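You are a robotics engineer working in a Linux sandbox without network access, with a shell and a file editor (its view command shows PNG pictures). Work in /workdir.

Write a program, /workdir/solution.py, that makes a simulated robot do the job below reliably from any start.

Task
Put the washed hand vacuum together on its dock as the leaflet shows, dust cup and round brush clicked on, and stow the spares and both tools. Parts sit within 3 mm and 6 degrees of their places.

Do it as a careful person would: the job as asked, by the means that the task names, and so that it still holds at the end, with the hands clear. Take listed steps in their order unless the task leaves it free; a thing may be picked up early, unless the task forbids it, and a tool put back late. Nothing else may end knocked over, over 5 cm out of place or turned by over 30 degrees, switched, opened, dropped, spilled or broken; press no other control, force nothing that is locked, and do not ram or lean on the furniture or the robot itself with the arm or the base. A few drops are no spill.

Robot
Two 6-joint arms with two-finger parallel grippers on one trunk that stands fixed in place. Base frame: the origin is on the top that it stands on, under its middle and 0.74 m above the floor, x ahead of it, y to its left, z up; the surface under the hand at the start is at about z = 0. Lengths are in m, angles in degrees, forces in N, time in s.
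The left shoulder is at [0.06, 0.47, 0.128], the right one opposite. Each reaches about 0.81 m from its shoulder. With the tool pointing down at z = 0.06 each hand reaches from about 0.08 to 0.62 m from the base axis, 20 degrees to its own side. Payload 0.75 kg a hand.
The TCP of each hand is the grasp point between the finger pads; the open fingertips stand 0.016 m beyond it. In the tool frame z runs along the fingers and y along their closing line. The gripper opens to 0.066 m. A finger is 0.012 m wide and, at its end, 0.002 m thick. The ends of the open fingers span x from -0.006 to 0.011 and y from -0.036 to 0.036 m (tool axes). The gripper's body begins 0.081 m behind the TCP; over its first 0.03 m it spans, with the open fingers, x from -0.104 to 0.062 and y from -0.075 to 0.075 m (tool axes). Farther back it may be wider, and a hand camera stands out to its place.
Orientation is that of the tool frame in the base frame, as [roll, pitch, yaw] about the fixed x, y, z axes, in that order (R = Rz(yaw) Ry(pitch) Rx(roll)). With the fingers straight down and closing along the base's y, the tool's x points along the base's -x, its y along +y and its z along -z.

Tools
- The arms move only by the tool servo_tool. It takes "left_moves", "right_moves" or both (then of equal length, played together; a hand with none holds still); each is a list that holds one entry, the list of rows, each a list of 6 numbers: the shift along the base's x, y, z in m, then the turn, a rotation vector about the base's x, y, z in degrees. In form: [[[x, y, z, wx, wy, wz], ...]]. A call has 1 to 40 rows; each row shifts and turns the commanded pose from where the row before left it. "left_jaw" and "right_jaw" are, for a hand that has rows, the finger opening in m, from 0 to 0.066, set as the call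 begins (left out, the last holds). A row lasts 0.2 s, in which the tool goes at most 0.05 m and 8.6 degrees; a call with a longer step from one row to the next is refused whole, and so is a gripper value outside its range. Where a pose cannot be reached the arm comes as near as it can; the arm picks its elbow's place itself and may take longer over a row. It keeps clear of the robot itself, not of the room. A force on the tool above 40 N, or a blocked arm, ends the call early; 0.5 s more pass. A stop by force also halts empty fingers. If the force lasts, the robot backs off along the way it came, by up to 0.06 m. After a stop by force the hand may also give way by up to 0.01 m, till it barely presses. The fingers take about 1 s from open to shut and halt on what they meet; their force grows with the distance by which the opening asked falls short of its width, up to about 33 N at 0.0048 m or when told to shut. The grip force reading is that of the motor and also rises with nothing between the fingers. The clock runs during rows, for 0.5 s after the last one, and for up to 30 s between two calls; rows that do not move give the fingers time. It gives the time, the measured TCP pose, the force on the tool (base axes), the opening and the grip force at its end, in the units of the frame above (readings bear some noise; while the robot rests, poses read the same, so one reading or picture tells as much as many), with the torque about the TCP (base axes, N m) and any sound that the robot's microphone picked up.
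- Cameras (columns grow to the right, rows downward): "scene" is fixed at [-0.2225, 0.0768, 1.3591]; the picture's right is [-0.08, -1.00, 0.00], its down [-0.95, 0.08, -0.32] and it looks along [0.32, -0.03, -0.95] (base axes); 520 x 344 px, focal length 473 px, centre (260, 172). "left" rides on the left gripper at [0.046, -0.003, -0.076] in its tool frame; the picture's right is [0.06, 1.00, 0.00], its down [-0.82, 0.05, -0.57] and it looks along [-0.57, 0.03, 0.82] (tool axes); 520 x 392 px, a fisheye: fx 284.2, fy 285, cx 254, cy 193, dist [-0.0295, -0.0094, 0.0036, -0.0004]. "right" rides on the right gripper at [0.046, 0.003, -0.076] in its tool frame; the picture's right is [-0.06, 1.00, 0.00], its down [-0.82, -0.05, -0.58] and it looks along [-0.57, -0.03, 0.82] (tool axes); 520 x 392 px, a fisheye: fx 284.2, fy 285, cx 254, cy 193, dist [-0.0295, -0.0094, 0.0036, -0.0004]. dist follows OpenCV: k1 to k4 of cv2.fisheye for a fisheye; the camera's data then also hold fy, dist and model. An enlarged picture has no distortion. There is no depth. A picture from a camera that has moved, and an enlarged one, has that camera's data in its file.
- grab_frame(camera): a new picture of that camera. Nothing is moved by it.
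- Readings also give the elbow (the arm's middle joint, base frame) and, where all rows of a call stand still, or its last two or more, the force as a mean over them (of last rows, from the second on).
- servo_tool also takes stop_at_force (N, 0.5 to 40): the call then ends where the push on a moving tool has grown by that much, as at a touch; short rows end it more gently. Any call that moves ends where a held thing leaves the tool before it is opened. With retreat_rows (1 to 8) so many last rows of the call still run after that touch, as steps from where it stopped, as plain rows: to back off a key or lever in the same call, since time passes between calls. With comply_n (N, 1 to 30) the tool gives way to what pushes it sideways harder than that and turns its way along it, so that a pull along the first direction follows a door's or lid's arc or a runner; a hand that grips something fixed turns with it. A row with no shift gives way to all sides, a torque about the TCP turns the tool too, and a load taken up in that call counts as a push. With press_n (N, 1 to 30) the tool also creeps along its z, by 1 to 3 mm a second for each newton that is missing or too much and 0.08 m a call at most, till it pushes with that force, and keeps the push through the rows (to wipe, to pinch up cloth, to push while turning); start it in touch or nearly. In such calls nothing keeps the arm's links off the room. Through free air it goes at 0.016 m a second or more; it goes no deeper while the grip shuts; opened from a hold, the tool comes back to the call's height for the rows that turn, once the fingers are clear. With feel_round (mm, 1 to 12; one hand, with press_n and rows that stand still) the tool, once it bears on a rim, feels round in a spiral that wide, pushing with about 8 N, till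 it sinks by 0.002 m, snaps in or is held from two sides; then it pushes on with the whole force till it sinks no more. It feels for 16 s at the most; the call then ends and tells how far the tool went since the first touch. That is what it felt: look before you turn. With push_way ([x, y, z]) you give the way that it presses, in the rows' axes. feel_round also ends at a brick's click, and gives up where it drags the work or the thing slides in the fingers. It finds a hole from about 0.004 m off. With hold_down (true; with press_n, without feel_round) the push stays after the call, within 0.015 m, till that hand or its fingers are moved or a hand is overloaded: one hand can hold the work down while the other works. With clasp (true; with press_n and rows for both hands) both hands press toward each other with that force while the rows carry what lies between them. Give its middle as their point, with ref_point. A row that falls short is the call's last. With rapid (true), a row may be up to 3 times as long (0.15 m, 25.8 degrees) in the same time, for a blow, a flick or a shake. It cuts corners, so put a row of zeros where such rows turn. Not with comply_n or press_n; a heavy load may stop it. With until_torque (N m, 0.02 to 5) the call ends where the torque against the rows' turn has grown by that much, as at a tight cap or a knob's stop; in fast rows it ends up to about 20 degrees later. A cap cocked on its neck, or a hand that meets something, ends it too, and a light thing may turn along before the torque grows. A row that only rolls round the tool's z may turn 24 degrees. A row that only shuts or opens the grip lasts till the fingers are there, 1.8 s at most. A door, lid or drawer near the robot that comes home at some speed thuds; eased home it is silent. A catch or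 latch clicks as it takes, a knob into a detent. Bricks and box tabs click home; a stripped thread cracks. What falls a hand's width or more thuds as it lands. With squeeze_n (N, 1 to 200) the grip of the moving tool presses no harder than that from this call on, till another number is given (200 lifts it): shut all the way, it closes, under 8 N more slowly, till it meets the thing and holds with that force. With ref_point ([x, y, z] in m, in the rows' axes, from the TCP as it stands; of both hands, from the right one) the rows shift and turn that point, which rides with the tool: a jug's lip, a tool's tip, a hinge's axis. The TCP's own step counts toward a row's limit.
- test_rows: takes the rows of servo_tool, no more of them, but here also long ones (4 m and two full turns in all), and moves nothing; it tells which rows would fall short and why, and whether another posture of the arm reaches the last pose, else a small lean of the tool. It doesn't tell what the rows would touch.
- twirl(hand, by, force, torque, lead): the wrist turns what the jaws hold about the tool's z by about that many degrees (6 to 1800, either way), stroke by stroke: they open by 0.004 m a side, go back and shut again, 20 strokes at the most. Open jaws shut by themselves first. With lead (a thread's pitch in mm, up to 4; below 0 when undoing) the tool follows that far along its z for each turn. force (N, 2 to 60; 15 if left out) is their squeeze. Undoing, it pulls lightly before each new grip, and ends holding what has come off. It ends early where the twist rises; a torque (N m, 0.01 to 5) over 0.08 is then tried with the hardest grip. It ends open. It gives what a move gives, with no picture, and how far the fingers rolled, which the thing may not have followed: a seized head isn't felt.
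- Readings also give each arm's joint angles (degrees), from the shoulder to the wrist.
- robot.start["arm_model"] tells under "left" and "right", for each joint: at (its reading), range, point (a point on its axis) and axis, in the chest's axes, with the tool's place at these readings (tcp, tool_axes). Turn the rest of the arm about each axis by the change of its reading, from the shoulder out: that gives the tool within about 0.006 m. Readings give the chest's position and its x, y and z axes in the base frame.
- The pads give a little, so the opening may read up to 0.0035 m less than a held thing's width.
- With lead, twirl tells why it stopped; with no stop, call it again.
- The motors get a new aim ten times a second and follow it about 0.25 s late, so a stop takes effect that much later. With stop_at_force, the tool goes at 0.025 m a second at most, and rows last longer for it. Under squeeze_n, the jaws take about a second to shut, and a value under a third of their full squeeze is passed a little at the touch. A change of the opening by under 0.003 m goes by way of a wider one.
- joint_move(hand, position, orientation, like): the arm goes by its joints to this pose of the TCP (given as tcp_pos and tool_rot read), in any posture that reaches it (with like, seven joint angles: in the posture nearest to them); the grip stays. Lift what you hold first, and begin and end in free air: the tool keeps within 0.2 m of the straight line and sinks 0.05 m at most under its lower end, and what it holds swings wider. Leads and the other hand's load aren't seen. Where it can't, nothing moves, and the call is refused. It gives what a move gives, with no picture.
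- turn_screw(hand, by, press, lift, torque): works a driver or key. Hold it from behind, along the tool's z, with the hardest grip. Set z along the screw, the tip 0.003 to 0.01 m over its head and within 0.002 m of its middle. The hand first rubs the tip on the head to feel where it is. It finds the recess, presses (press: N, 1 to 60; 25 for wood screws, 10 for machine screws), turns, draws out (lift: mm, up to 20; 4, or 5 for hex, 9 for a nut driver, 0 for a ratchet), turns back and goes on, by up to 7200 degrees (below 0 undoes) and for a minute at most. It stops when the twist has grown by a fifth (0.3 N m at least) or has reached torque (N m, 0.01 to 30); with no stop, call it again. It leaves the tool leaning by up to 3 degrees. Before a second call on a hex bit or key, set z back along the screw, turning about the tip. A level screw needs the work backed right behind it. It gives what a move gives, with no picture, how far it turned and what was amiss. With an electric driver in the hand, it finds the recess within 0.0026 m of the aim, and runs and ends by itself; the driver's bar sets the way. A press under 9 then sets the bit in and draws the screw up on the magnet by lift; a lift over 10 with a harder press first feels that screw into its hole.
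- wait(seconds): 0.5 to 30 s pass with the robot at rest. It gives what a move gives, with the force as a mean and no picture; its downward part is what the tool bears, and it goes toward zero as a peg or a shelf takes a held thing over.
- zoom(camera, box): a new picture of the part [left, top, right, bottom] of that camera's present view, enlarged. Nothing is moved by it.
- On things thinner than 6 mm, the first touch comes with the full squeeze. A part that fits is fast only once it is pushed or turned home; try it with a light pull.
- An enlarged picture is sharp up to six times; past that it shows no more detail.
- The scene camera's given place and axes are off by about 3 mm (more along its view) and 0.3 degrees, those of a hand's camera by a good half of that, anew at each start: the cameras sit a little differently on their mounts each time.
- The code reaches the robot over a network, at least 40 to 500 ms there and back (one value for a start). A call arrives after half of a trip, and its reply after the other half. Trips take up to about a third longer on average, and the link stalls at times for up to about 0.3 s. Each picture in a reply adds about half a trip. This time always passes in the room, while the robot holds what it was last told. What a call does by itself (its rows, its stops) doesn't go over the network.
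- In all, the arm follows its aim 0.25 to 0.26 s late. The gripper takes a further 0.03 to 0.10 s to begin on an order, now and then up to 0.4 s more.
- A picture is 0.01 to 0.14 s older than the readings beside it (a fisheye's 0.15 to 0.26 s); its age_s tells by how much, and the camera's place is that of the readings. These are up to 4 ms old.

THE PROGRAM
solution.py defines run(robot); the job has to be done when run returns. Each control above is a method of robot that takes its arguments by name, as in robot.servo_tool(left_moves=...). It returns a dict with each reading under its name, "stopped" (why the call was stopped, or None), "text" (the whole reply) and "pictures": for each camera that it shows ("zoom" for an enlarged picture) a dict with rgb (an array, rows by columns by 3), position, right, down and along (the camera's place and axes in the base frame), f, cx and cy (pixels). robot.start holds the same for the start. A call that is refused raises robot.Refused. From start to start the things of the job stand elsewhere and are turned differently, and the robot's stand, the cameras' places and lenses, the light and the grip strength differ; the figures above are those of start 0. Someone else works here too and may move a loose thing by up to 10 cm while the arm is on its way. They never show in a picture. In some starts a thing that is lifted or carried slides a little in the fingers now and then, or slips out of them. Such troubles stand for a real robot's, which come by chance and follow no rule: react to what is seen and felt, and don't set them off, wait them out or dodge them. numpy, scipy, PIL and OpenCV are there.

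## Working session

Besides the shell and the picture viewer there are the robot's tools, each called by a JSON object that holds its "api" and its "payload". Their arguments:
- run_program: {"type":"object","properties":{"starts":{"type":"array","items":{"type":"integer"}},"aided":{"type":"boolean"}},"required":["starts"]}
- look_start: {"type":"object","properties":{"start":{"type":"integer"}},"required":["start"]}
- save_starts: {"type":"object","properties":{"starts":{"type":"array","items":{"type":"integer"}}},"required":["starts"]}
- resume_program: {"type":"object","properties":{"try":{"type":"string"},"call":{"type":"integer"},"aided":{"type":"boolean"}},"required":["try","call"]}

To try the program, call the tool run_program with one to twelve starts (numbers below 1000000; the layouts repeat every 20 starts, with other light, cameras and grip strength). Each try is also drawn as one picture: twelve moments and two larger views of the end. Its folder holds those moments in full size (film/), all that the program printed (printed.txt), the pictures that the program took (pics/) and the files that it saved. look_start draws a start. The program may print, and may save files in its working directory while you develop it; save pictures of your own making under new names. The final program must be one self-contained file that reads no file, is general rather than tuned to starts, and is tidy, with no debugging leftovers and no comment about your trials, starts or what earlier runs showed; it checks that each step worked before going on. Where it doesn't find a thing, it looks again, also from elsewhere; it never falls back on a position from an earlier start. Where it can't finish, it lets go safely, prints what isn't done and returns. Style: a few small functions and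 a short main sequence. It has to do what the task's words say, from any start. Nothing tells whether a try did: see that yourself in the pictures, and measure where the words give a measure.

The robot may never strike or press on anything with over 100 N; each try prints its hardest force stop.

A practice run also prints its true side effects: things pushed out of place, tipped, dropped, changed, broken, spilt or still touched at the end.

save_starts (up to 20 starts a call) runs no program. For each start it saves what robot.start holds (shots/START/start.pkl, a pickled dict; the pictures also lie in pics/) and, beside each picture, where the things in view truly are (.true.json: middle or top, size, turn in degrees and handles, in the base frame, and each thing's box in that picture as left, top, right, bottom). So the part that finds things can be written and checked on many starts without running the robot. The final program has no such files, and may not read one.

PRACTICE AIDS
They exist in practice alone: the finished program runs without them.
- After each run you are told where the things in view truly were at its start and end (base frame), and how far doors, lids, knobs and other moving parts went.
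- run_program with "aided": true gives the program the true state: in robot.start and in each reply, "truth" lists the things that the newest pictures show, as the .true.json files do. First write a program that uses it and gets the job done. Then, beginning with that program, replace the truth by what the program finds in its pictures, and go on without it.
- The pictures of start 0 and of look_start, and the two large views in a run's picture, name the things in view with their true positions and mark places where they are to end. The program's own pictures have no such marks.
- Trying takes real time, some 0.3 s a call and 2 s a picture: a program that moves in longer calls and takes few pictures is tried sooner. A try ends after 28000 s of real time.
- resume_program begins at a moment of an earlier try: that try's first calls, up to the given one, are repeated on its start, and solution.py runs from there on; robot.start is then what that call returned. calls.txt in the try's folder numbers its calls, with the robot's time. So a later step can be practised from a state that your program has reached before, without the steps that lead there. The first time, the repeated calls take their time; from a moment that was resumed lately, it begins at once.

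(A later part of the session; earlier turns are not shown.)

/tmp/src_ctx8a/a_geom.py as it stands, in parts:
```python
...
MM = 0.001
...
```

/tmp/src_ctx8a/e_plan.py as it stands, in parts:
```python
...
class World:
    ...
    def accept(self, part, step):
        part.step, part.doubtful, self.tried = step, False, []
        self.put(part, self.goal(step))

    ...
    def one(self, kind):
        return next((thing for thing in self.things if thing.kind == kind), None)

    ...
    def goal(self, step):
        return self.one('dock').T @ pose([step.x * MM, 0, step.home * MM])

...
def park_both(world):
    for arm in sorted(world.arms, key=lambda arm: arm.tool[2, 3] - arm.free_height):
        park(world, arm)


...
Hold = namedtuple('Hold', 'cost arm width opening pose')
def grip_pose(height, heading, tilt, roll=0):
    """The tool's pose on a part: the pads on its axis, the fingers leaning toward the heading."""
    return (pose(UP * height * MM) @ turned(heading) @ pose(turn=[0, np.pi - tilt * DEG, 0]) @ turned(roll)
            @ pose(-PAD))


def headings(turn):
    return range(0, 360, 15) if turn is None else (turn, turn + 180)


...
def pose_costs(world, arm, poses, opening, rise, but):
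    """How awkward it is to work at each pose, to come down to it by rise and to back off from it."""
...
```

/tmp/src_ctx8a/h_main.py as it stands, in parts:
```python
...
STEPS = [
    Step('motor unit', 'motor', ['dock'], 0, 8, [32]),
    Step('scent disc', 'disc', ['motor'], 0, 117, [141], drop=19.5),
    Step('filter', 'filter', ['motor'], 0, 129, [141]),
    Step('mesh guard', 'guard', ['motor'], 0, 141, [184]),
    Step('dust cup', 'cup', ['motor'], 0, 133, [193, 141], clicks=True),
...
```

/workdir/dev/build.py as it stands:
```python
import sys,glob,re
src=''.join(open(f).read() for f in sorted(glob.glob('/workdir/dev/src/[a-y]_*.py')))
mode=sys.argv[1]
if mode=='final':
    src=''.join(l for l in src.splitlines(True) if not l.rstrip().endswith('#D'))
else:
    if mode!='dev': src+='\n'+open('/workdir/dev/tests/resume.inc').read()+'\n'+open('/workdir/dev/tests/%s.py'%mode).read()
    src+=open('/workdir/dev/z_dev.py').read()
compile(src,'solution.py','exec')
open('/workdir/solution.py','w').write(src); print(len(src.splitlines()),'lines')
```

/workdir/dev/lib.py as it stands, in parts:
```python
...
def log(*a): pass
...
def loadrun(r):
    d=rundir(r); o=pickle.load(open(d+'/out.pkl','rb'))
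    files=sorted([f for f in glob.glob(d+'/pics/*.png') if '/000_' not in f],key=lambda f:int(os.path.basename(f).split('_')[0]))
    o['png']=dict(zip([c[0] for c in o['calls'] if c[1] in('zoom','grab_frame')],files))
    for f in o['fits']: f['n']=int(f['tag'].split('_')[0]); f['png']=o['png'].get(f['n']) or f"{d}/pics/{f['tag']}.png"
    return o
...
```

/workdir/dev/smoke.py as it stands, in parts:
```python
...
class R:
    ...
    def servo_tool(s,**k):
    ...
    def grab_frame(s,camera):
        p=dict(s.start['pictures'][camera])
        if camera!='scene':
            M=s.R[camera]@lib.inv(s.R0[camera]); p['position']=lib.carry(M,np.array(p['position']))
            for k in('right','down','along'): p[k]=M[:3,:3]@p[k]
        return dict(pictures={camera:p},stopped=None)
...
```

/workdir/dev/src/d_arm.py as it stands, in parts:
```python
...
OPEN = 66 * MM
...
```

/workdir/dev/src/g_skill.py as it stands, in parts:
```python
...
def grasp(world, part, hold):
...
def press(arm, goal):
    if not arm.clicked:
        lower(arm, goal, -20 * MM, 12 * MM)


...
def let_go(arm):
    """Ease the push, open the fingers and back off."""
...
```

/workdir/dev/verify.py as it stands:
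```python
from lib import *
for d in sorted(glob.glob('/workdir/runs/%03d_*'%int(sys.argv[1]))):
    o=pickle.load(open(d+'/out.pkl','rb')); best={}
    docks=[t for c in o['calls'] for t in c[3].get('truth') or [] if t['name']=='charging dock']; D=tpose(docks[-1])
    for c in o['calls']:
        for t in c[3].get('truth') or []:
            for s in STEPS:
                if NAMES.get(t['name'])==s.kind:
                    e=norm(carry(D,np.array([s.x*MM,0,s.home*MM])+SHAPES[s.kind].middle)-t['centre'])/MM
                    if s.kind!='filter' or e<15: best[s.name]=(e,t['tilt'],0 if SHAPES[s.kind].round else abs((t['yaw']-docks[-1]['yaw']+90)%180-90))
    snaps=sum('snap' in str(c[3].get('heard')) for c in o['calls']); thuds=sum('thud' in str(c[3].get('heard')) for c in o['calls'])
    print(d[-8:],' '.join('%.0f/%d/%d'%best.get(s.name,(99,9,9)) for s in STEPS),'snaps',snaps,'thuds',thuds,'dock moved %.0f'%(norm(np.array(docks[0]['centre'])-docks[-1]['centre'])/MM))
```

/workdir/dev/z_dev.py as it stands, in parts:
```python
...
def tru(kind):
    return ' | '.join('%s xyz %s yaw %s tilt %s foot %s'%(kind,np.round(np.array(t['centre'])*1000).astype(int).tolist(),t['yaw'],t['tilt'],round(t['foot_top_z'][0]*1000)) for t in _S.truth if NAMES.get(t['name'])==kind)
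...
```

```bash
cd /workdir/dev; export OPENBLAS_NUM_THREADS=1; python3 verify.py 27; ./lg 27:54 0 9999 '=====|staged|TROUBLE|STOPPED|SOUND|fetch'; echo; ./lg 27:158 0 9999 '=====|SOUND|TROUBLE'
```

```text
start121 1/0/0 3/0/0 2/0/0 1/0/0 1/0/0 1/0/0 0/0/0 1/0/0 1/0/0 1/0/0 snaps 2 thuds 0 dock moved 0
start151 0/0/0 1/180/0 1/0/0 1/0/0 1/0/0 1/0/0 1/0/0 1/0/0 1/0/0 1/0/0 snaps 2 thuds 0 dock moved 0
start152 1/0/0 1/0/0 1/0/0 1/0/0 1/0/0 1/0/0 1/0/0 1/0/0 1/0/0 1/0/0 snaps 2 thuds 0 dock moved 0
start153 1/0/0 1/0/0 2/0/0 3/0/0 1/0/0 1/0/0 1/0/1 1/0/0 0/0/0 0/0/0 snaps 2 thuds 0 dock moved 0
start155 1/0/0 1/0/0 1/0/0 1/0/0 1/0/0 1/0/0 1/0/1 1/0/0 1/0/1 0/0/1 snaps 2 thuds 0 dock moved 0
start156 1/0/0 2/0/0 1/0/0 2/0/0 2/0/0 2/0/0 1/0/1 2/0/0 1/0/0 0/0/0 snaps 2 thuds 1 dock moved 0
start157 1/0/0 3/1/0 1/0/0 1/0/0 2/0/0 2/0/0 1/0/0 1/0/0 1/0/0 0/0/1 snaps 2 thuds 0 dock moved 1
start158 0/0/0 2/0/0 2/0/0 1/0/0 2/0/0 2/0/0 1/0/0 1/0/0 1/0/0 1/0/0 snaps 2 thuds 0 dock moved 0
start159 2/0/0 1/0/0 2/0/0 3/0/0 2/0/0 2/0/0 1/0/1 1/0/0 1/0/0 2/0/1 snaps 2 thuds 0 dock moved 0
start168 1/0/0 1/0/0 1/0/0 1/0/0 1/0/0 1/0/0 0/0/1 1/0/0 1/0/0 1/0/1 snaps 2 thuds 0 dock moved 0
start169 1/0/0 1/0/0 1/0/0 0/0/0 2/0/0 2/0/0 1/0/0 1/0/0 0/0/0 1/0/0 snaps 2 thuds 0 dock moved 0
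_start54 1/0/0 1/0/0 2/0/0 1/0/0 1/0/0 1/0/0 0/0/1 1/0/0 1/0/0 0/0/0 snaps 2 thuds 0 dock moved 0
16 ===== motor 0.06 left 0.05 10.00
72 ===== disc 0.51 left 0.03 10.00
123 ===== filter 0.06 right 0.03 20.00
179 ===== guard 0.02 right 0.04 20.00
239 ===== cup 1.77 left 0.02 30.00
298 SOUND heard snap
313 ===== brush 0.75 right 0.04 30.00
349 SOUND heard snap
362 ===== battery inf left 0.03 30.00
362 staged 7.33 right 0.03 20.0 [0.1 -0.1 0.]
396 ===== battery 2.80 left 0.03 40.00
450 ===== filter 4.57 left 0.03 10.00
453 TROUBLE the filter is not where it was
473 ===== filter 3.23 left 0.03 10.00
562 STOPPED stopped in row 3 (left hand): the force on the tool passed its limit at 40 N (the readings are from after the stop); the commanded pose is now the measured on
656 TROUBLE the filter does not go in
682 ===== filter 0.14 left 0.03 20.00
685 TROUBLE the filter is not where it was
701 ===== filter 22.60 right 0.03 60.00
701 staged 3.93 right 0.03 20.0 [0.1 0.1 0.]
736 ===== filter 0.53 left 0.03 20.00
794 ===== crevice 3.43 right 0.01 40.00
850 ===== upholstery 0.78 right 0.06 20.00

17 ===== motor 0.26 left 0.05 20.00
75 ===== disc 1.21 left 0.03 10.00
133 ===== filter 0.29 left 0.03 20.00
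187 ===== guard 0.68 left 0.04 20.00
253 ===== cup 2.62 left 0.02 30.00
321 SOUND heard snap
336 ===== brush 1.48 left 0.04 40.00
373 SOUND heard snap
374 SOUND heard pop
386 ===== battery 24.19 left 0.04 70.00
420 ===== battery 3.49 left 0.03 40.00
473 ===== filter 0.59 left 0.03 10.00
533 ===== crevice 3.58 right 0.01 40.00
590 ===== upholstery 0.61 right 0.06 20.00
```

```bash
cd /workdir/dev; export OPENBLAS_NUM_THREADS=1; grep -h SOUND ../runs/*/log.txt | cut -d' ' -f4- | sort | uniq -c; grep -l 'heard.*pop' ../runs/*/log.txt; ./lg 27:158 360 386 '' 'appraise|place| way'; cat > /tmp/t.py <<'E'
from lib import *
o=loadrun('27:158')
for n,name,kw,r in o['calls']:
    if 366<=n<=377 and name=='servo_tool':
        print(n,np.round(np.sum(kw['left_moves'][0],axis=0)*[1e3,1e3,1e3,1,1,1],1),len(kw['left_moves'][0]),r['left_tcp_pos'],r['left_tool_rot'],r['left_wrist_force'],r['left_opening'],r.get('heard'),[(t['name'][:5],np.round(np.array(t['centre'])*1e3).astype(int).tolist(),t['tilt']) for t in r.get('truth') or [] if t['name'][:4] in('moto','dust','roun')])
        if n==374: print(r['text'][:900])
E
python3 - < /tmp/t.py
```

```text
      2 heard pop
     93 heard snap
      1 heard snap, pop
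    115 heard thud
      3 heard thud, thud
      1 heard thud, thud, thud
../runs/018_start3/log.txt
../runs/026_start154/log.txt
../runs/027_start158/log.txt
360 follow 1 [-0.34 -1.65 -1.0 -0.5 0.2 -0.3] [-0.3 0.1 -0.2 0.5 0.0 -0.3] [1. 1.]
361 follow 1 [0.4 -1.4 -0.82 -0.28 -0.0 -0.2] [-0.3 0.1 -0.3 0.6 0.1 -0.4] [0.4 -1.]
362 grip 0.83 156 [0.08 0.0 0.2 -0.0 0.0 -0.6]
362 sight left cup 0.36 54 [0.08 0.0 0.3 -0.1 0.0 -0.0]
363 sight right cup 0.55 123 [-0.1 -0.37 0.1 0.0 0. 0.0]
363 watch 0.79 141 [0.5 0.9 0.22 -0.5 0.2 -0.9] ray [0.5 0.7 -0.2]
363 over [0.35 -1.68 28.5 -0.5 -0.0 -1.2] brush xyz [386, 25, 275] yaw 142.0 tilt 0 foot 247
364 follow 1 [0. -0.16 0.16 -0.1 0.1 -0.1] [-0.4 0.1 -0.3 0.7 0.2 -0.5] [0.1 1.]
365 follow 1 [-0.12 -0.39 0.6 -0.0 -0.0 -0.0] [-0.3 0.1 -0.2 0.7 0.1 -0.5] [-0.6 1.]
365 lined [-0.04 -0.42 23.1 -0.0 -0.0 -0.0]
366 down 19.14 [-0.29 -0.8 21.8 -0.1 -0.0 -0.] [5.2 -9. 3.]
367 down 16.83 [-0.47 0.1 19.4 -0.2 0.0 -0.0] [4.6 -8.1 3.9]
368 down 14.45 [0.43 0.2 14.3 -0.1 -0.0 -0.0] [0.6 -0.5 0.7]
369 down 10.45 [0.26 -0.6 7.3 -0.1 -0.0 -0.0] [1.1 -1.9 2.2]
370 down 6.45 [-0.11 -0.4 6.7 -0.0 -0.0 -0.0] [1.7 -3. 2.4]
371 down 2.45 [-0.04 -0.1 1.7 0.0 -0.0 -0.1] [3.5 -5. 2.7]
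372 down -1.55 [-0.1 0.28 1.7 -0.1 -0.0 -0.0] [4.8 -8.2 3.8]
373 SOUND heard snap
373 down -3.28 [1.59 -1.6 0.6 -0.7 -0.5 -0.0] [2.9 -4.5 9.2]
374 SOUND heard pop
375 opened [-0.83 -4.16 1.8 -1.1 -0.1 -0.6]
376 follow 3 [-2.61 -3.98 4.5 -1.7 -0.2 -0.8] [-0.3 -0.0 0.2 -0.1 -0.7 -0.1] [-1. -1.]
377 follow 5 [-2.02 -2.45 4.1 -1.4 -0.0 -0.6] [-0.3 0.0 0.1 0.1 -0.4 -0.2] [-1. -1.]
378 follow 16 [2.56 0.67 1.9 -0.1 0.0 0.1] [0.2 0.2 0.5 -0.5 -0.4 0.5] [1. -1.]
379 follow 17 [2.3 -0.41 -0.48 -0.3 -0.7 -0.1] [-0.3 0.1 0.1 0.3 -0.2 -0.3] [-1. 1.]
381 check dock False 1.18 1.18 0.8 [-0.0 -0.0 0.0 -0.0 -0.0 -0.0] dock xyz [385, 28, 26] yaw -79.0 tilt 0 foot 0
382 check battery False 0.95 0.94 1.0 [0. -0.0 -0.0 -0. -0.0 0.0] battery xyz [97, -55, 31] yaw -57.0 tilt 0 foot 0
383 check upholstery False 1.25 1.25 1.0 [0. 0.0 0.0 0.0 -0.0 -0.] upholstery xyz [342, -234, 30] yaw 78.0 tilt 0 foot 0
384 check filter False 1.03 1.03 1.0 [0. -0. 0. -0. -0. -0.0] filter xyz [242, 303, 28] yaw -60.0 tilt 0 foot 0
385 check crevice False 1.11 1.10 1.0 [0.0 0.0 0. 0. -0.0 0.0] crevice xyz [232, -130, 58] yaw -141.0 tilt 0 foot 0
386 check brush True 1.03 0 1.00 [1.7 -0.4 -0. 0.0 0. 0.2] brush xyz [385, 29, 248] yaw 144.0 tilt 0 foot 220
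386 ===== battery 24.19 left 0.04 70.00
386 staged 6.12 left 0.04 20.0 [0.1 -0.0 0.]
366 [ 0.7  2.   0.2 -0.3 -0.2  0.2] 3 [0.3799, 0.0203, 0.2953] [176.5, 41.8, 127.2] [5.2, -9.0, 3.0] 0.0418 None [('motor', [386, 27, 75], 0), ('dust ', [386, 27, 186], 0), ('round', [385, 26, 268], 0)]
367 [ 0.9  0.6 -2.3  0.  -0.   0. ] 4 [0.3798, 0.0214, 0.2929] [176.7, 41.8, 127.3] [4.6, -8.1, 3.9] 0.0418 None [('motor', [386, 27, 75], 0), ('dust ', [386, 27, 186], 0), ('round', [385, 27, 265], 0)]
368 [  1.4  -4.9 -17.1   1.3   0.8  -0.1] 4 [0.3805, 0.0213, 0.2878] [176.5, 41.8, 127.1] [0.6, -0.5, 0.7] 0.0418 None [('motor', [386, 27, 75], 0), ('dust ', [386, 27, 186], 0), ('round', [386, 27, 260], 0)]
369 [-0.3 -2.3 -9.7  0.5  0.3 -0.2] 3 [0.3802, 0.0204, 0.2808] [176.5, 41.8, 127.0] [1.1, -1.9, 2.2] 0.0418 None [('motor', [386, 27, 75], 0), ('dust ', [386, 27, 186], 0), ('round', [386, 26, 253], 0)]
370 [-0.8  2.2 -0.  -0.1 -0.1  0. ] 2 [0.3799, 0.0205, 0.2802] [176.5, 41.7, 127.0] [1.7, -3.0, 2.4] 0.0418 None [('motor', [386, 27, 75], 0), ('dust ', [386, 27, 186], 0), ('round', [385, 26, 253], 0)]
371 [ 0.1  1.9  5.4 -1.  -0.7  0. ] 3 [0.3799, 0.0206, 0.2752] [176.4, 41.6, 126.8] [3.5, -5.0, 2.7] 0.0418 None [('motor', [386, 27, 75], 0), ('dust ', [386, 27, 186], 0), ('round', [385, 26, 248], 1)]
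372 [-0.8  1.9  3.1 -0.6 -0.4 -0. ] 3 [0.3798, 0.0213, 0.2752] [176.6, 41.8, 127.0] [4.8, -8.2, 3.8] 0.0418 None [('motor', [386, 27, 75], 0), ('dust ', [386, 27, 186], 0), ('round', [385, 27, 248], 0)]
373 [  0.9  -5.6 -19.4   1.6   1.   -0.3] 4 [0.3808, 0.0199, 0.2741] [176.5, 42.6, 126.9] [2.9, -4.5, 9.2] 0.0418 snap [('motor', [386, 27, 75], 0), ('dust ', [386, 26, 186], 0), ('round', [386, 26, 247], 0)]
374 [-0.2 -4.1  6.8 -2.  -0.5 -0.6] 4 [0.3803, 0.0162, 0.276] [176.9, 43.5, 126.4] [1.3, -0.9, 4.1] 0.0418 pop [('motor', [386, 25, 75], 3), ('dust ', [386, 21, 188], 0), ('round', [386, 21, 249], 0)]
t: 664.8
left_tcp_pos: [0.3803, 0.0162, 0.276]
left_tool_rot: [176.9, 43.5, 126.4]
left_wrist_force: [1.3, -0.9, 4.1]
left_mean force: [0.73, -0.12, 3.12]
left_wrist_torque: [0.42, 0.17, 0.05]
left_opening: 0.0418
left_finger_force: 30.5
left_joint angles: [56.7, 11.6, 0.0, 76.3, -6.9, 48.9, 6.7]
left_elbow: [0.125, 0.3709, 0.41]
right_tcp_pos: [0.3245, -0.061, 0.2729]
right_tool_rot: [-175.2, 40.7, -118.4]
right_wrist_force: [1.2, 1.2, -0.2]
right_mean force: [1.11, 1.16, 0.13]
right_wrist_torque: [0.0, 0.06, 0.02]
right_opening: 0.0659
right_finger_force: 0.0
right_joint angles: [58.2, -0.6, 0.0, 91.5, -3.4, 48.4, -0.4]
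right_elbow: [0.0901, -0.4222, 0.4292]
left joints allow a turn about the tool's z of: [180.0, -160.0]
chest position: [0.0002, -0.0, 0.1281]
chest axes: [[1.0, 0.0, 0.0], [0.0, 1.0, 0.0], [0.0, 0.0, 1.0]]
heard: pop
375 [0. 0. 0. 0. 0. 0.] 1 [0.3798, 0.0158, 0.2759] [177.3, 43.6, 126.7] [1.5, -1.0, 1.4] 0.0556 None [('motor', [385, 28, 75], 0), ('dust ', [385, 28, 187], 0), ('round', [385, 29, 248], 0)]
376 [-5.8  8.1 32.7 -1.9 -1.2  0.1] 4 [0.3756, 0.0194, 0.2899] [177.7, 44.1, 126.9] [1.0, 0.2, -4.6] 0.0556 None [('motor', [385, 28, 75], 0), ('dust ', [385, 29, 187], 0), ('round', [385, 29, 248], 0)]
377 [-10.6  16.3  42.4   0.3   0.1   0.5] 6 [0.3659, 0.0347, 0.3344] [177.8, 43.8, 127.5] [0.6, -1.1, -3.5] 0.0556 None [('motor', [385, 28, 75], 0), ('dust ', [385, 29, 187], 0), ('round', [385, 29, 248], 0)]
```

```bash
cd /workdir/dev; ./lg 27:54 473 565 'lifted|over|lined|in\?|TROUBLE|SOUND|down|STOP' | cut -c1-130 | head -70
```

```text
486 lifted 26.50 [-6.82 -0.1 0.0 -0.5 -8.4 0.1] filter xyz [167, 359, 69] yaw -41.0 tilt 0 foot 41
498 over [0.9 -0.64 31.33 -0.2 0.2 -0.3] filter xyz [308, 108, 69] yaw 100.0 tilt 6 foot 39
505 lined [0.98 0.53 25.9 0.2 -0.1 0.0]
506 down 21.95 [0.03 1.3 22.0 0.2 -0.1 0.0] [1.3 -0.5 5.6]
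507 down 20.00 [0.06 1.0 21.9 0.0 -0.1 -0.0] [1.8 0.7 9.4]
509 over [1.22 0.93 21.3 -0.3 -0.5 -0.3] filter xyz [307, 109, 59] yaw 100.0 tilt 6 foot 30
517 lined [2.3 -2.01 20.79 -0.7 -0.8 -0.1]
518 down 16.79 [2.09 -1.7 20.8 -0.4 -0.5 -0.1] [-0.4 5. 15.4]
519 down 15.79 [2.07 -1.9 20.7 -0.4 -0.5 0.2] [5.5 -0.5 23.4]
521 in? [2.26 -1.8 21.1 -0.81 -0.9 0.9] [5.5 -0.5 23.4] filter xyz [308, 106, 59] yaw 100.0 tilt 6 foot 29
525 over [-0.01 -0.58 21.6 -0.4 0.5 1.4] filter xyz [307, 108, 59] yaw 100.0 tilt 7 foot 29
529 over [-0.73 -2.45 20.7 -2.9 2.2 -1.8] filter xyz [307, 107, 59] yaw 98.0 tilt 6 foot 29
533 over [-0.9 -2.46 20.66 -2.0 1.4 -1.0] filter xyz [306, 107, 59] yaw 99.0 tilt 4 foot 30
541 lined [2.48 0.25 18.7 -0.3 -0.5 0.0]
542 down 14.71 [2.57 0.4 18.6 -0.3 -0.5 0.0] [5. 2.2 36.6]
543 down 13.61 [2.76 0.5 18.4 -0.3 -0.4 0.1] [3.1 4.6 37.2]
545 in? [5.04 0.94 19.9 -0.7 -1.1 -0.8] [3.1 4.6 37.2] filter xyz [308, 108, 58] yaw 98.0 tilt 9 foot 28
549 over [5.51 0.38 19.8 -2.5 -2.2 -0.7] filter xyz [308, 108, 58] yaw 99.0 tilt 9 foot 28
553 over [4.24 1.16 20.1 -1.7 -1.8 -1.4] filter xyz [308, 108, 59] yaw 100.0 tilt 8 foot 28
557 over [2.08 0.39 20.1 -1.5 0.4 -0.9] filter xyz [307, 108, 59] yaw 102.0 tilt 8 foot 28
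562 STOPPED stopped in row 3 (left hand): the force on the tool passed its limit at 40 N (the readings are from after the stop); t
565 lined [0.09 -1.62 19.2 -0.6 -0.2 0.1]
```

```bash
cd /workdir/dev; export OPENBLAS_NUM_THREADS=1; for r in 18:3 26:154; do n=$(./lg $r 0 9999 'pop' | head -1 | cut -d' ' -f1); ./lg $r $((n-8)) $((n+2)) 'SOUND|down|opened|over|lined'; done; cat > /tmp/t.py <<'E'
from lib import *
import re
np.set_printoptions(precision=1,suppress=True)
R={}
for d in sorted(glob.glob('/workdir/runs/02[167]*')):
    tilt=None
    for l in open(d+'/log.txt'):
        w=l.replace('[',' ').replace(']',' ').split()
        if len(w)<3: continue
        if w[2]=='=====': kind,tilt=w[3],w[7]
        if w[2]=='staged': tilt=w[6]
        if w[2]=='fetch': kind='odd'
        if w[2] in('lifted','over'):
            m=[(int(a),int(b)) for a,b in re.findall(r'tilt (\d+) foot (\d+)',l)]
            if w[2]=='lifted':
                t=[a for a,b in m if 20<b<100]; s=float(w[8])
                if t and (abs(s)>3 or t[0]>3) and kind!='odd': print(d[-12:],w[0],kind,tilt,'fit swing',s,'true',t[0])
                R.setdefault(kind,[]).append(s)
            elif max([a for a,b in m],default=0)>3 and '54' not in d: print('   over',d[-12:],w[0],kind,tilt,w[6:8],m)
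for k,v in R.items(): print(k,len(v),np.mean(v).round(1),np.std(v).round(1))
E
python3 - < /tmp/t.py
```

```text
841 SOUND heard pop
364 lined [0.24 0.19 21.4 0.0 -0.0 -0.0]
365 down 17.42 [-0.08 0.4 16.4 -0.0 0.0 0.0] [3. 5.9 1.3]
366 down 13.42 [-0.16 0.1 14.1 -0.0 0.0 0.0] [4.6 8.2 3.5]
367 down 9.42 [-0.28 -0.2 10.1 -0.1 0.0 0.0] [5.2 9. 4.6]
368 down 5.42 [-0.4 -0.31 6.1 -0.0 -0. 0.0] [4.5 8.7 4.4]
369 down 1.42 [0.03 -0.4 2.2 -0.1 -0.0 0.] [5.2 8.9 4.]
370 down -2.58 [-0.32 -0.8 1.3 0.1 -0.1 0.0] [5.5 8.8 5.1]
371 SOUND heard snap, pop
371 down -3.70 [-0.27 0.4 0.0 0.5 -0.0 -0.2] [-1.8 -2.9 5.]
373 opened [1.14 0.79 0.0 0.3 -0.1 -0.4]
027_start151 122 disc 0.00 fit swing -0.6 true 180
   over 027_start151 132 disc 0.00 ['0.59', '-0.05'] [(180, 150)]
027_start159 610 crevice 40.00 fit swing -3.85 true 1
/027_start54 486 filter 10.00 fit swing -8.45 true 0
motor 38 -0.0 0.2
disc 41 -0.1 0.3
filter 74 -0.1 1.0
guard 37 -0.1 0.5
cup 38 -0.0 0.4
brush 35 0.1 0.2
battery 59 -0.1 0.2
crevice 38 0.0 0.7
upholstery 34 0.0 0.4
odd 4 0.2 0.4
```

```bash
cd /workdir/dev; cat tests/resume.inc; cat tests/flat.py; grep -nE '^ *(370|371|372|373)\b' ../runs/026_start154/calls.txt | cut -c1-200; ./lg 26:154 330 345 '====='; cat > /tmp/t.py <<'E'
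from lib import *
np.set_printoptions(precision=1,suppress=True,linewidth=200)
for d in sorted(glob.glob('/workdir/runs/02[67]*')):
    o=pickle.load(open(d+'/out.pkl','rb')); C=o['calls']
    for i,(n,name,kw,r) in enumerate(C):
        if 'snap' in str(r.get('heard')):
            h='left' if 'left_moves' in kw else 'right'; p=lambda c:np.array(c[3][h+'_tcp_pos'])*1e3
            print(d[-3:],n,r['heard'],'cmd',(np.sum(kw[h+'_moves'][0],axis=0)*1e3)[:3],'mv',p(C[i])-p(C[i-1]),'F',r[h+'_wrist_force'][2],'ease',p(C[i+1])-p(C[i]),'open',p(C[i+2])-p(C[i+1]))
E
python3 - < /tmp/t.py
```

```text
def resumed(robot, start):
    import pickle
    robot.start = pickle.load(open('/workdir/shots/%d/start.pkl' % start, 'rb'))
    for k, p in robot.start['pictures'].items(): p['tag'] = '000_' + k
    world = World(robot)
    reply = robot.wait(seconds=0.5)
    for arm in world.arms:
        arm.read(reply); arm.aim, arm.adrift = arm.q - give(arm.q)[0] + arm.trim, True
    world.look()
    for t in truth_things(_S.truth):
        world.put(next(x for x in world.lost if x.kind == t.kind), t.T)
    return world
def run(robot):
    world = resumed(robot, 55)
    world.accept(world.one('motor'), STEPS[0])
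    disc = world.one('disc') or next(t for t in world.lost if t.kind == 'disc')
    world.put(disc, world.goal(STEPS[1])); disc.doubtful = True
    for _ in range(4):
        if attempt(world, survey) and attempt(world, clear_hands): attempt(world, advance)
        if disc.step: break
    print(disc.step, tru('disc'))
370:370 557.5 s servo_tool
371:371 559.1 s servo_tool
372:372 560.7 s servo_tool
373:373 562.0 s servo_tool
334 ===== brush 0.75 right 0.04 30.00
140 292 snap cmd [  2.6  -3.8 -23.3] mv [ 0.4 -0.5 -1.2] F 3.2 ease [ 0.1 -0.1  0. ] open [ 0.3 -0.2 -1. ]
140 344 snap cmd [  2.9   3.4 -20.2] mv [ 0.1  0.  -1.3] F 11.2 ease [-0.2  1.2  0.4] open [ 0.   0.2 -0.9]
141 304 snap cmd [ 0.2 -0.9 -7.9] mv [ 0.5 -1.6 -1.5] F 9.7 ease [-0.1 -0.4 -0.1] open [-0.2 -0.1 -0.3]
141 356 snap cmd [  1.1  -2.3 -12.2] mv [-0.3 -1.  -6.6] F 1.5 ease [-0.1  0.4  0. ] open [0.7 0.  0.4]
142 283 snap cmd [-1.4 -1.3 -4.2] mv [-0.8  0.1 -3.4] F 5.0 ease [-0.1  0.1  0. ] open [-0.1 -0.2 -0.4]
142 333 snap cmd [-0.6 -1.3  2.3] mv [-0.2 -0.7 -1.2] F 6.4 ease [-0.5 -0.3  0.1] open [0.4 1.3 2.2]
143 294 snap cmd [ 0.1 -0.  -4. ] mv [ 0.7  0.2 -2.5] F 4.9 ease [0.  0.  0.1] open [-0.5  0.2 -0.1]
143 341 snap cmd [  0.6  -2.6 -11.9] mv [ 0.2 -0.6 -1. ] F 8.0 ease [-0.1  0.1  0. ] open [ 0.4 -0.6  0.4]
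144 277 snap cmd [ 0.5 -0.8 -8.3] mv [ 0.2 -0.9 -1.9] F 5.5 ease [-0.1  0.2  0.1] open [ 0.4 -0.6  0.3]
144 331 snap cmd [ 2.2 -1.5 -3. ] mv [ 0.3  0.3 -1.6] F 6.4 ease [-0.4  0.3  0. ] open [0.1 0.9 0.8]
145 277 snap cmd [-0.6  0.4 -0.8] mv [ 0.   0.2 -1.2] F 7.2 ease [-0.1 -0.2  0. ] open [-0.6 -0.5  0.2]
145 349 snap cmd [  2.9   5.9 -25. ] mv [ 0.6  0.3 -1.3] F 2.5 ease [0.9 1.5 0.2] open [0.1 0.5 0.1]
146 337 snap cmd [-1.4 -0.3 -0.7] mv [-0.1  0.1 -3.1] F 6.7 ease [0.  0.8 0.2] open [-0.2  0.3 -1.5]
146 390 snap cmd [  2.7  -5.6 -21.6] mv [ 0.4 -1.2 -1.5] F 5.3 ease [-0.1  0.1  0.1] open [-0.1  0.6 -0.4]
147 298 snap cmd [  2.2  -3.4 -18.2] mv [-0.1 -0.4 -1.1] F 5.2 ease [-0.4 -0.4  0. ] open [ 0.  -0.1 -0.1]
147 348 snap cmd [-0.  -0.1 -2.8] mv [-0.6 -0.4 -1. ] F 7.6 ease [0.1 1.  0. ] open [-0.2  0.   0. ]
148 523 snap cmd [-1.   0.8 -4. ] mv [ 0.6  0.8 -1.1] F 9.4 ease [-0.5  0.5  0.1] open [ 0.3  0.3 -0.3]
148 569 snap cmd [  3.7   5.  -26.3] mv [ 0.4  0.7 -2.7] F 6.6 ease [0.1 0.3 0. ] open [ 0.4  0.5 -2.6]
149 280 snap cmd [ 1.3 -0.2 -6.9] mv [ 0.5 -0.2 -2.5] F 8.1 ease [0.1 0.  0.1] open [ 0.2  0.1 -0.2]
149 331 snap cmd [  1.4   5.8 -23. ] mv [-0.3  1.9 -1.1] F 9.1 ease [-0.1  0.1  0.1] open [-0.6  0.3  0. ]
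150 374 snap cmd [ 1.7  0.4 -6.6] mv [ 0.9 -0.3 -1. ] F 11.4 ease [-1.3  0.5  0. ] open [-0.2 -0.2  0.2]
150 428 snap cmd [  2.1   3.5 -18. ] mv [ 0.6  0.6 -1.1] F 2.3 ease [ 0.1 -0.7 -0.4] open [-1.3  0.8  0.5]
154 319 snap cmd [  3.2  -3.5 -23.9] mv [ 1.5 -0.6 -2.6] F 9.3 ease [ 0.7 -1.   0.2] open [ 0.2  0.2 -0.8]
154 371 snap, pop cmd [  2.5   5.4 -21.5] mv [ 0.1  0.9 -1.2] F 5.0 ease [0.8 0.6 0.1] open [0.3 0.2 0. ]
121 326 snap cmd [  0.7  -3.8 -19.3] mv [ 0.7 -1.4 -2. ] F 10.6 ease [-0.1  0.   0. ] open [-0.1  0.  -0.3]
121 381 snap cmd [ 1.2  0.1 -4.7] mv [ 0.  -0.7 -1. ] F 7.0 ease [-0.2  0.7  0.2] open [0.3 0.3 0.6]
151 326 snap cmd [ 1.2 -0.6 -7.3] mv [ 0.4  0.2 -1. ] F 7.7 ease [0.  0.  0.1] open [0.1 0.  0. ]
151 393 snap cmd [  2.5  -4.3 -19.3] mv [ 0.2 -1.  -0.7] F 7.2 ease [-0.5  0.5 -0.1] open [ 0.9  0.9 -0.9]
152 285 snap cmd [ 0.3 -0.  -4. ] mv [-0.5  0.6 -1.3] F 5.9 ease [ 0.   0.4 -0.3] open [ 0.1 -0.2  0.2]
152 335 snap cmd [  3.4  -4.3 -17.4] mv [-0.2 -0.1 -1.1] F 7.7 ease [ 0.7 -0.6  0.3] open [ 0.9 -0.1 -2.1]
153 350 snap cmd [-0.7 -0.6 -4.4] mv [ 0.1  0.  -6.3] F 5.7 ease [ 0.  -0.1 -0.1] open [ 0.   0.  -0.1]
153 399 snap cmd [  1.8  -2.1 -14.1] mv [ 0.5 -0.2 -1.2] F 8.4 ease [ 0.  -0.1  0.1] open [-0.6  0.6 -1.8]
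155 330 snap cmd [  1.6  -3.1 -18.3] mv [-0.3 -1.  -1.1] F 7.5 ease [-0.1  0.1  0. ] open [-2.1 -0.3 -0.6]
155 381 snap cmd [  2.3   3.  -16.4] mv [ 0.5  1.5 -1.6] F 10.4 ease [ 0.  -0.1  0. ] open [-0.8  0.6 -0.2]
156 478 snap cmd [ 0.8 -1.1 -9.2] mv [ 0.2  0.1 -0.9] F 6.0 ease [0.  0.2 0.1] open [ 0.1 -0.1 -0.1]
156 529 snap cmd [  2.2  -2.4 -12.4] mv [ 0.2 -0.5 -1.3] F 10.7 ease [0.2 0.  0. ] open [ 0.2  1.2 -1.3]
157 480 snap cmd [  1.2  -2.7 -14.7] mv [-0.2 -1.4 -1.6] F 11.3 ease [-0.2  0.1  0. ] open [ 0.1  0.1 -0.1]
157 528 snap cmd [ 0.7 -0.9 -6.4] mv [-0.2 -0.7 -1.5] F 8.8 ease [-0.4  0.   0.1] open [ 1.   0.8 -0.1]
158 321 snap cmd [  2.2  -2.8 -19.6] mv [ 1.9 -0.3 -2.5] F 10.5 ease [ 0.3 -0.5  0. ] open [-0.3 -1.3  0.4]
158 373 snap cmd [  0.9  -5.6 -19.4] mv [ 1.  -1.4 -1.1] F 9.2 ease [-0.5 -3.7  1.9] open [-0.5 -0.4 -0.1]
159 374 snap cmd [-0.1 -1.4 -9.6] mv [ 0.3 -0.5 -1.9] F 3.6 ease [ 0.  -0.1  0. ] open [ 0.  -0.1 -0.1]
159 424 snap cmd [  3.1   4.4 -20.8] mv [ 0.8  1.5 -1. ] F 11.5 ease [-0.6 -0.7  0.2] open [ 0.2 -0.1  0. ]
168 313 snap cmd [-0.  0. -4.] mv [ 0.7  0.7 -1.1] F 8.5 ease [0.  0.1 0.1] open [-0.2 -0.2 -0.5]
168 367 snap cmd [-2.4  0.8 -9.7] mv [ 0.2  1.5 -0.9] F 16.2 ease [-0.4  0.2  0.1] open [-0.1  0.1 -0.2]
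169 310 snap cmd [  2.2  -3.4 -18.9] mv [ 0.4 -1.3 -1.1] F 10.3 ease [ 0.2 -0.2  0.1] open [-0.4 -0.2 -0.2]
169 357 snap cmd [-1.6 -4.7 13.8] mv [-0.8  0.3 -1. ] F 6.7 ease [0.5 0.2 0.1] open [0.4 0.8 0.5]
t54 298 snap cmd [  2.3  -3.  -20. ] mv [ 1.1 -1.8 -0.8] F 13.0 ease [ 0.  -0.5  0. ] open [-0.6 -0.8 -4.5]
t54 349 snap cmd [  3.8   4.7 -22.5] mv [ 0.3  0.3 -0.9] F 9.8 ease [0.  0.1 0. ] open [-0.2  0.1 -0.2]
```

```bash
cd /workdir/dev; cp -r src /tmp/src_ctx8b; cat > /workdir/solution.py <<'E'
import numpy as np
def run(robot):
    h = min(('left', 'right'), key=lambda h: robot.start[h + '_opening'])
    def go(dz):
        r = robot.servo_tool(**{h + '_moves': [[[0, 0, dz / 2000, 0, 0, 0]] * 2 + [[0] * 6]]})
        print(dz, round(r[h + '_tcp_pos'][2] * 1e3, 1), r[h + '_wrist_force'][2], r.get('heard') or '', [round(t['centre'][2] * 1e3) for t in r.get('truth') or [] if t['name'][:4] in ('moto', 'dust', 'roun')])
    robot.grab_frame(camera='scene')
    for dz in [-4] * 4 + [16, 10, 8, 6, 6, 6] + [-10, -8, -8, -6, -6, -6, -6]: go(dz)
E
```

```text
(no output)
```

{"api": "resume_program", "payload": {"try": "026_start154", "call": 371, "aided": true}}

```text
start 154: the program ran to its end; ended at 584 s after 18 calls; force stops 0; side effects: vac brush is still touched; picture: runs/028_start154/film.png
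truly, at the start (base frame, m): charging dock middle [0.314, -0.01, 0.026], turned -89.0 degrees; motor unit middle [0.327, 0.21, 0.067], turned 145.0 degrees; scent disc middle [0.443, 0.295, 0.006], turned 169.0 degrees; pleated filter middle [0.184, 0.426, 0.028], turned -39.0 degrees; mesh guard middle [0.14, 0.048, 0.026], turned -107.0 degrees; spare battery middle [0.42, -0.042, 0.031], turned -46.0 degrees; pleated filter middle [0.114, 0.114, 0.028], turned -19.0 degrees; crevice tool middle [0.53, -0.233, 0.058], turned 13.0 degrees; upholstery tool middle [0.233, -0.255, 0.03], turned 0.0 degrees; dust cup middle [0.287, 0.332, 0.053], turned 130.0 degrees; round dusting brush middle [0.415, -0.19, 0.028], turned 93.0 degrees; leaflet middle [0.572, 0.029, 0.133], turned -92.0 degrees
truly, at the end (base frame, m): charging dock middle [0.314, -0.01, 0.026], turned -89.0 degrees; motor unit middle [0.314, -0.01, 0.075], turned 132.0 degrees; scent disc middle [0.315, -0.009, 0.123], turned 144.0 degrees; pleated filter middle [0.184, 0.426, 0.028], turned -39.0 degrees; mesh guard middle [0.315, -0.008, 0.167], turned -122.0 degrees; spare battery middle [0.42, -0.042, 0.031], turned -46.0 degrees; crevice tool middle [0.53, -0.233, 0.058], turned 13.0 degrees; upholstery tool middle [0.233, -0.255, 0.03], turned 0.0 degrees; dust cup middle [0.314, -0.009, 0.186], turned 87.0 degrees; round dusting brush middle [0.315, -0.008, 0.246], turned 74.0 degrees; leaflet middle [0.572, 0.029, 0.133], turned -92.0 degrees
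-4 270.9 13.3  [75, 186, 246]
-4 270.8 17.1  [75, 186, 246]
-4 270.9 18.4  [75, 186, 246]
-4 270.8 21.0  [75, 186, 246]
16 270.8 1.8  [75, 186, 246]
10 272.6 -5.2  [75, 188, 248]
8 280.0 -6.4  [75, 195, 256]
6 284.8 -5.5  [75, 200, 261]
6 291.4 -5.9  [75, 206, 267]
6 297.8 -6.0  [75, 213, 274]
-10 288.8 3.6  [75, 204, 264]
-8 276.7 2.5  [75, 192, 252]
-8 271.1 10.0  [75, 186, 247]
-6 271.0 11.8  [75, 186, 247]
-6 270.8 14.1  [75, 186, 247]
-6 270.7 15.6  [75, 186, 246]
-6 270.7 18.2  [75, 186, 246]
```

{"api": "resume_program", "payload": {"try": "027_start158", "call": 374, "aided": true}}

```text
start 158: the program ran to its end; ended at 694 s after 18 calls; force stops 0; side effects: vac brush is still touched; picture: runs/029_start158/film.png
truly, at the start (base frame, m): charging dock middle [0.385, 0.028, 0.026], turned -79.0 degrees; motor unit middle [0.307, 0.24, 0.067], turned -93.0 degrees; scent disc middle [0.196, -0.053, 0.006], turned 37.0 degrees; pleated filter middle [0.242, 0.303, 0.028], turned -60.0 degrees; mesh guard middle [0.239, 0.011, 0.026], turned -165.0 degrees; spare battery middle [0.097, -0.055, 0.031], turned -57.0 degrees; pleated filter middle [0.399, 0.249, 0.028], turned 55.0 degrees; crevice tool middle [0.232, -0.13, 0.058], turned -141.0 degrees; upholstery tool middle [0.342, -0.234, 0.03], turned 78.0 degrees; dust cup middle [0.121, 0.156, 0.053], turned 91.0 degrees; round dusting brush middle [0.201, 0.097, 0.028], turned 15.0 degrees; leaflet middle [0.586, 0.042, 0.133], turned -90.0 degrees
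truly, at the end (base frame, m): charging dock middle [0.385, 0.028, 0.026], turned -79.0 degrees; motor unit middle [0.387, 0.027, 0.075], turned -97.0 degrees; scent disc middle [0.389, 0.025, 0.123], turned 87.0 degrees; pleated filter middle [0.242, 0.303, 0.028], turned -60.0 degrees; mesh guard middle [0.388, 0.025, 0.168], turned -143.0 degrees; spare battery middle [0.097, -0.055, 0.031], turned -57.0 degrees; pleated filter middle [0.389, 0.025, 0.157], turned 69.0 degrees; crevice tool middle [0.232, -0.13, 0.058], turned -141.0 degrees; upholstery tool middle [0.342, -0.234, 0.03], turned 78.0 degrees; dust cup middle [0.385, 0.022, 0.194], turned 153.0 degrees; round dusting brush middle [0.385, 0.021, 0.255], turned 143.0 degrees; leaflet middle [0.586, 0.042, 0.133], turned -90.0 degrees
-4 275.0 8.2  [75, 187, 248]
-4 274.1 10.8  [75, 186, 247]
-4 273.8 11.8  [75, 186, 247]
-4 273.7 12.7  [75, 186, 247]
16 276.6 -4.8  [75, 189, 249]
10 285.8 -5.2  [75, 198, 259]
8 294.4 -6.1  [75, 207, 267]
6 300.1 -5.3  [75, 212, 273]
6 306.5 -4.8  [75, 219, 279]
6 313.1 -5.8  [75, 225, 286]
-10 304.8 2.5  [75, 217, 278]
-8 293.7 2.2  [75, 206, 267]
-8 282.4 2.4  [75, 195, 255]
-6 282.0 9.3  [75, 194, 255]
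-6 281.9 11.2  [75, 194, 255]
-6 281.7 13.6  [75, 194, 255]
-6 281.5 15.8  [75, 194, 255]
```

{"api": "resume_program", "payload": {"try": "027_start153", "call": 399, "aided": true}}

```text
start 153: the program ran to its end; ended at 648 s after 18 calls; force stops 0; side effects: vac brush is still touched; picture: runs/030_start153/film.png
truly, at the start (base frame, m): charging dock middle [0.383, 0.101, 0.026], turned -91.0 degrees; motor unit middle [0.312, 0.327, 0.067], turned -90.0 degrees; scent disc middle [0.196, 0.038, 0.006], turned -12.0 degrees; pleated filter middle [0.207, 0.222, 0.028], turned 148.0 degrees; mesh guard middle [0.485, -0.072, 0.026], turned -174.0 degrees; spare battery middle [0.241, 0.15, 0.031], turned 69.0 degrees; pleated filter middle [0.251, -0.006, 0.028], turned 103.0 degrees; crevice tool middle [0.414, -0.124, 0.058], turned -169.0 degrees; upholstery tool middle [0.467, -0.25, 0.03], turned -129.0 degrees; dust cup middle [0.46, 0.348, 0.053], turned -54.0 degrees; round dusting brush middle [0.293, -0.232, 0.028], turned 158.0 degrees; leaflet middle [0.623, 0.125, 0.133], turned -91.0 degrees
truly, at the end (base frame, m): charging dock middle [0.383, 0.101, 0.026], turned -91.0 degrees; motor unit middle [0.383, 0.1, 0.075], turned -112.0 degrees; scent disc middle [0.383, 0.099, 0.123], turned -2.0 degrees; pleated filter middle [0.207, 0.222, 0.028], turned 148.0 degrees; mesh guard middle [0.384, 0.097, 0.167], turned -162.0 degrees; spare battery middle [0.241, 0.15, 0.031], turned 69.0 degrees; pleated filter middle [0.384, 0.098, 0.157], turned 127.0 degrees; crevice tool middle [0.414, -0.124, 0.058], turned -169.0 degrees; upholstery tool middle [0.467, -0.25, 0.03], turned -129.0 degrees; dust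 cup middle [0.384, 0.099, 0.186], turned -80.0 degrees; round dusting brush middle [0.385, 0.098, 0.247], turned 172.0 degrees; leaflet middle [0.623, 0.125, 0.133], turned -91.0 degrees
-4 267.5 12.0  [75, 186, 247]
-4 267.4 13.8  [75, 186, 247]
-4 267.3 15.4  [75, 186, 247]
-4 267.0 17.0  [75, 186, 247]
16 266.9 1.2  [75, 186, 247]
10 267.0 -5.3  [75, 186, 247]
8 270.6 -7.5  [78, 189, 250]
6 274.1 -8.6  [82, 193, 254]
6 280.9 -7.0  [88, 200, 260]
6 285.8 -7.9  [93, 204, 265]
-10 281.2 -1.2  [89, 200, 261]
-8 273.8 -0.7  [81, 192, 253]
-8 267.1 -0.1  [75, 186, 247]
-6 267.3 7.5  [75, 186, 247]
-6 267.0 12.3  [75, 186, 247]
-6 267.0 14.1  [75, 186, 247]
-6 266.8 16.6  [75, 186, 247]
```

```bash
cd /workdir/dev; ./lg 18:3 0 9999 'SOUND|=====|TROUBLE' | cut -c1-80 | tail -25; grep -c snap ../runs/0*/log.txt | awk -F: '$2>2'
```

```text
76 ===== disc 2.21 left 0.03 20.00
125 ===== filter 0.11 right 0.03 20.00
128 TROUBLE the filter is not where it was
159 ===== filter 0.19 right 0.03 20.00
215 ===== guard 0.24 right 0.04 20.00
273 ===== cup 2.89 right 0.02 40.00
323 SOUND heard snap
342 ===== filter 1.31 left 0.03 30.00
364 TROUBLE the motor is not where it was
551 TROUBLE the filter is not where it seemed to be
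826 ===== filter 0.26 right 0.03 10.00
841 SOUND heard pop
1000 TROUBLE the guard is not where it seemed to be
1164 TROUBLE the guard is not where it seemed to be
1309 TROUBLE the guard is not where it seemed to be
1416 TROUBLE the guard is not where it seemed to be
1561 TROUBLE the guard is not where it seemed to be
1719 TROUBLE the guard is not where it seemed to be
1863 TROUBLE the guard is not where it seemed to be
2007 TROUBLE the guard is not where it seemed to be
2147 TROUBLE the guard is not where it seemed to be
2293 TROUBLE the guard is not where it seemed to be
2398 TROUBLE the guard is not where it seemed to be
2541 TROUBLE the guard is not where it seemed to be
2646 TROUBLE the guard is not where it seemed to be
../runs/015_start0/log.txt:4
../runs/015_start1/log.txt:4
../runs/015_start10/log.txt:4
../runs/015_start11/log.txt:4
../runs/015_start4/log.txt:4
```

{"api": "save_starts", "payload": {"starts": [154,158]}}

```text
shots/154: start.pkl, pics/000_scene.true.json, pics/000_right.true.json, pics/000_left.true.json
shots/158: start.pkl, pics/000_scene.true.json, pics/000_right.true.json, pics/000_left.true.json
```

```bash
cd /workdir/dev; cat > tests/repress.py <<'E'
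def run(robot):
    st = 158 if robot.start['t'] > 640 else 154
    world = resumed(robot, st)
    for i in (0, 4, 5): world.accept(world.one(STEPS[i].kind), STEPS[i])
    park_both(world)
    cup = world.one('cup'); found = []
    for arm, tilt, h in product(world.arms, range(-30, 81, 10), (50, 64)):
        poses = [grip_pose(h, heading, tilt) for heading in headings(None)]
        cost = pose_costs(world, arm, [cup.T @ G for G in poses], OPEN, 0, [cup, world.one('motor')])
        if cost.min() < 999: print(arm.name[0], tilt, h, round(cost.min()), end=' | ')
        found.append(Hold(cost.min(), arm, 54 * MM, OPEN, poses[cost.argmin()]))
    hold = min(found, key=lambda h: h.cost); arm = hold.arm
    grasp(world, cup, hold)
    press(arm, world.goal(STEPS[4]))
    print('clicked', arm.clicked, arm.force, tru('cup'))
    let_go(arm)
E
python3 build.py repress; ./lg 26:154 372 382 'follow|check' zzz | cut -c1-40
```

```text
1932 lines
374 follow 3 [1.66 0.7 2.62 0.7 -0.4 -0.
375 follow 5 [0.95 0.37 2.2 0.4 -0.3 -0.
376 follow 16 [1.5 2.23 0.17 -0.0 0.2 0.
377 follow 17 [-0.95 0.24 -0.6 -0.0 0.1 
379 check dock False 1.24 1.24 0.8 [-0.0
380 check battery False 1.13 1.12 0.9 [0
381 check upholstery False 1.31 1.31 0.9
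382 check filter False 1.14 1.14 1.0 [0.
```

{"api": "resume_program", "payload": {"try": "027_start158", "call": 379, "aided": true}}

```text
start 158: the program ran to its end; ended at 712 s after 17 calls; force stops 0; side effects: none; picture: runs/032_start158/film.png
truly, at the start (base frame, m): charging dock middle [0.385, 0.028, 0.026], turned -79.0 degrees; motor unit middle [0.307, 0.24, 0.067], turned -93.0 degrees; scent disc middle [0.196, -0.053, 0.006], turned 37.0 degrees; pleated filter middle [0.242, 0.303, 0.028], turned -60.0 degrees; mesh guard middle [0.239, 0.011, 0.026], turned -165.0 degrees; spare battery middle [0.097, -0.055, 0.031], turned -57.0 degrees; pleated filter middle [0.399, 0.249, 0.028], turned 55.0 degrees; crevice tool middle [0.232, -0.13, 0.058], turned -141.0 degrees; upholstery tool middle [0.342, -0.234, 0.03], turned 78.0 degrees; dust cup middle [0.121, 0.156, 0.053], turned 91.0 degrees; round dusting brush middle [0.201, 0.097, 0.028], turned 15.0 degrees; leaflet middle [0.586, 0.042, 0.133], turned -90.0 degrees
truly, at the end (base frame, m): charging dock middle [0.385, 0.028, 0.026], turned -79.0 degrees; motor unit middle [0.385, 0.028, 0.075], turned -97.0 degrees; pleated filter middle [0.242, 0.303, 0.028], turned -60.0 degrees; mesh guard middle [0.384, 0.028, 0.167], turned -143.0 degrees; spare battery middle [0.097, -0.055, 0.031], turned -57.0 degrees; crevice tool middle [0.232, -0.13, 0.058], turned -141.0 degrees; upholstery tool middle [0.342, -0.234, 0.03], turned 78.0 degrees; dust cup middle [0.385, 0.028, 0.186], turned 155.0 degrees; round dusting brush middle [0.385, 0.028, 0.247], turned 144.0 degrees; leaflet middle [0.586, 0.042, 0.133], turned -90.0 degrees
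l -30 64 31 | l 30 64 30 | l 40 50 1 | l 40 64 1 | l 50 50 1 | l 50 64 1 | l 60 50 1 | l 60 64 1 | l 70 50 2 | l 70 64 2 | r -30 64 32 | r 30 64 31 | r 40 50 1 | r 40 64 1 | r 50 50 1 | r 50 64 1 | r 60 50 1 | r 60 64 1 | r 70 50 2 | r 70 64 2 | clicked True [0.4 2.5 6. ] cup xyz [386, 28, 186] yaw 155.0 tilt 0 foot 133
calls 17 sim 712 real 24 cpu 1
```

```bash
cd /workdir/dev; cat > /workdir/solution.py <<'E'
import numpy as np
def run(robot):
    h = min(('left', 'right'), key=lambda h: robot.start[h + '_opening']); p0 = np.array(robot.start[h + '_tcp_pos'])
    def go(d, **k):
        r = robot.servo_tool(**{h + '_moves': [[[*(np.array(d) / 2000), 0, 0, 0]] * 2 + [[0] * 6]]}, **k)
        print(np.round((r[h + '_tcp_pos'] - p0) * 1e3).astype(int), round(r[h + '_finger_force']), r.get('heard') or '', r['stopped'] or '', [t['tilt'] for t in r.get('truth') or [] if t['name'][:4] in ('moto', 'dust')], end='; ')
        return r.get('heard')
    robot.grab_frame(camera='scene')
    for sq in (8, 14, 200):
        print('\nsq', sq); go([0, 0, 0], squeeze_n=sq)
        for d in [[0, 8, 0]] * 2 + [[0, -16, 0]] * 2 + [[0, 16, 0], [10, 0, 0], [-20, 0, 0], [10, 0, 0]]:
            if go(d): return
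E
```

```text
(no output)
```

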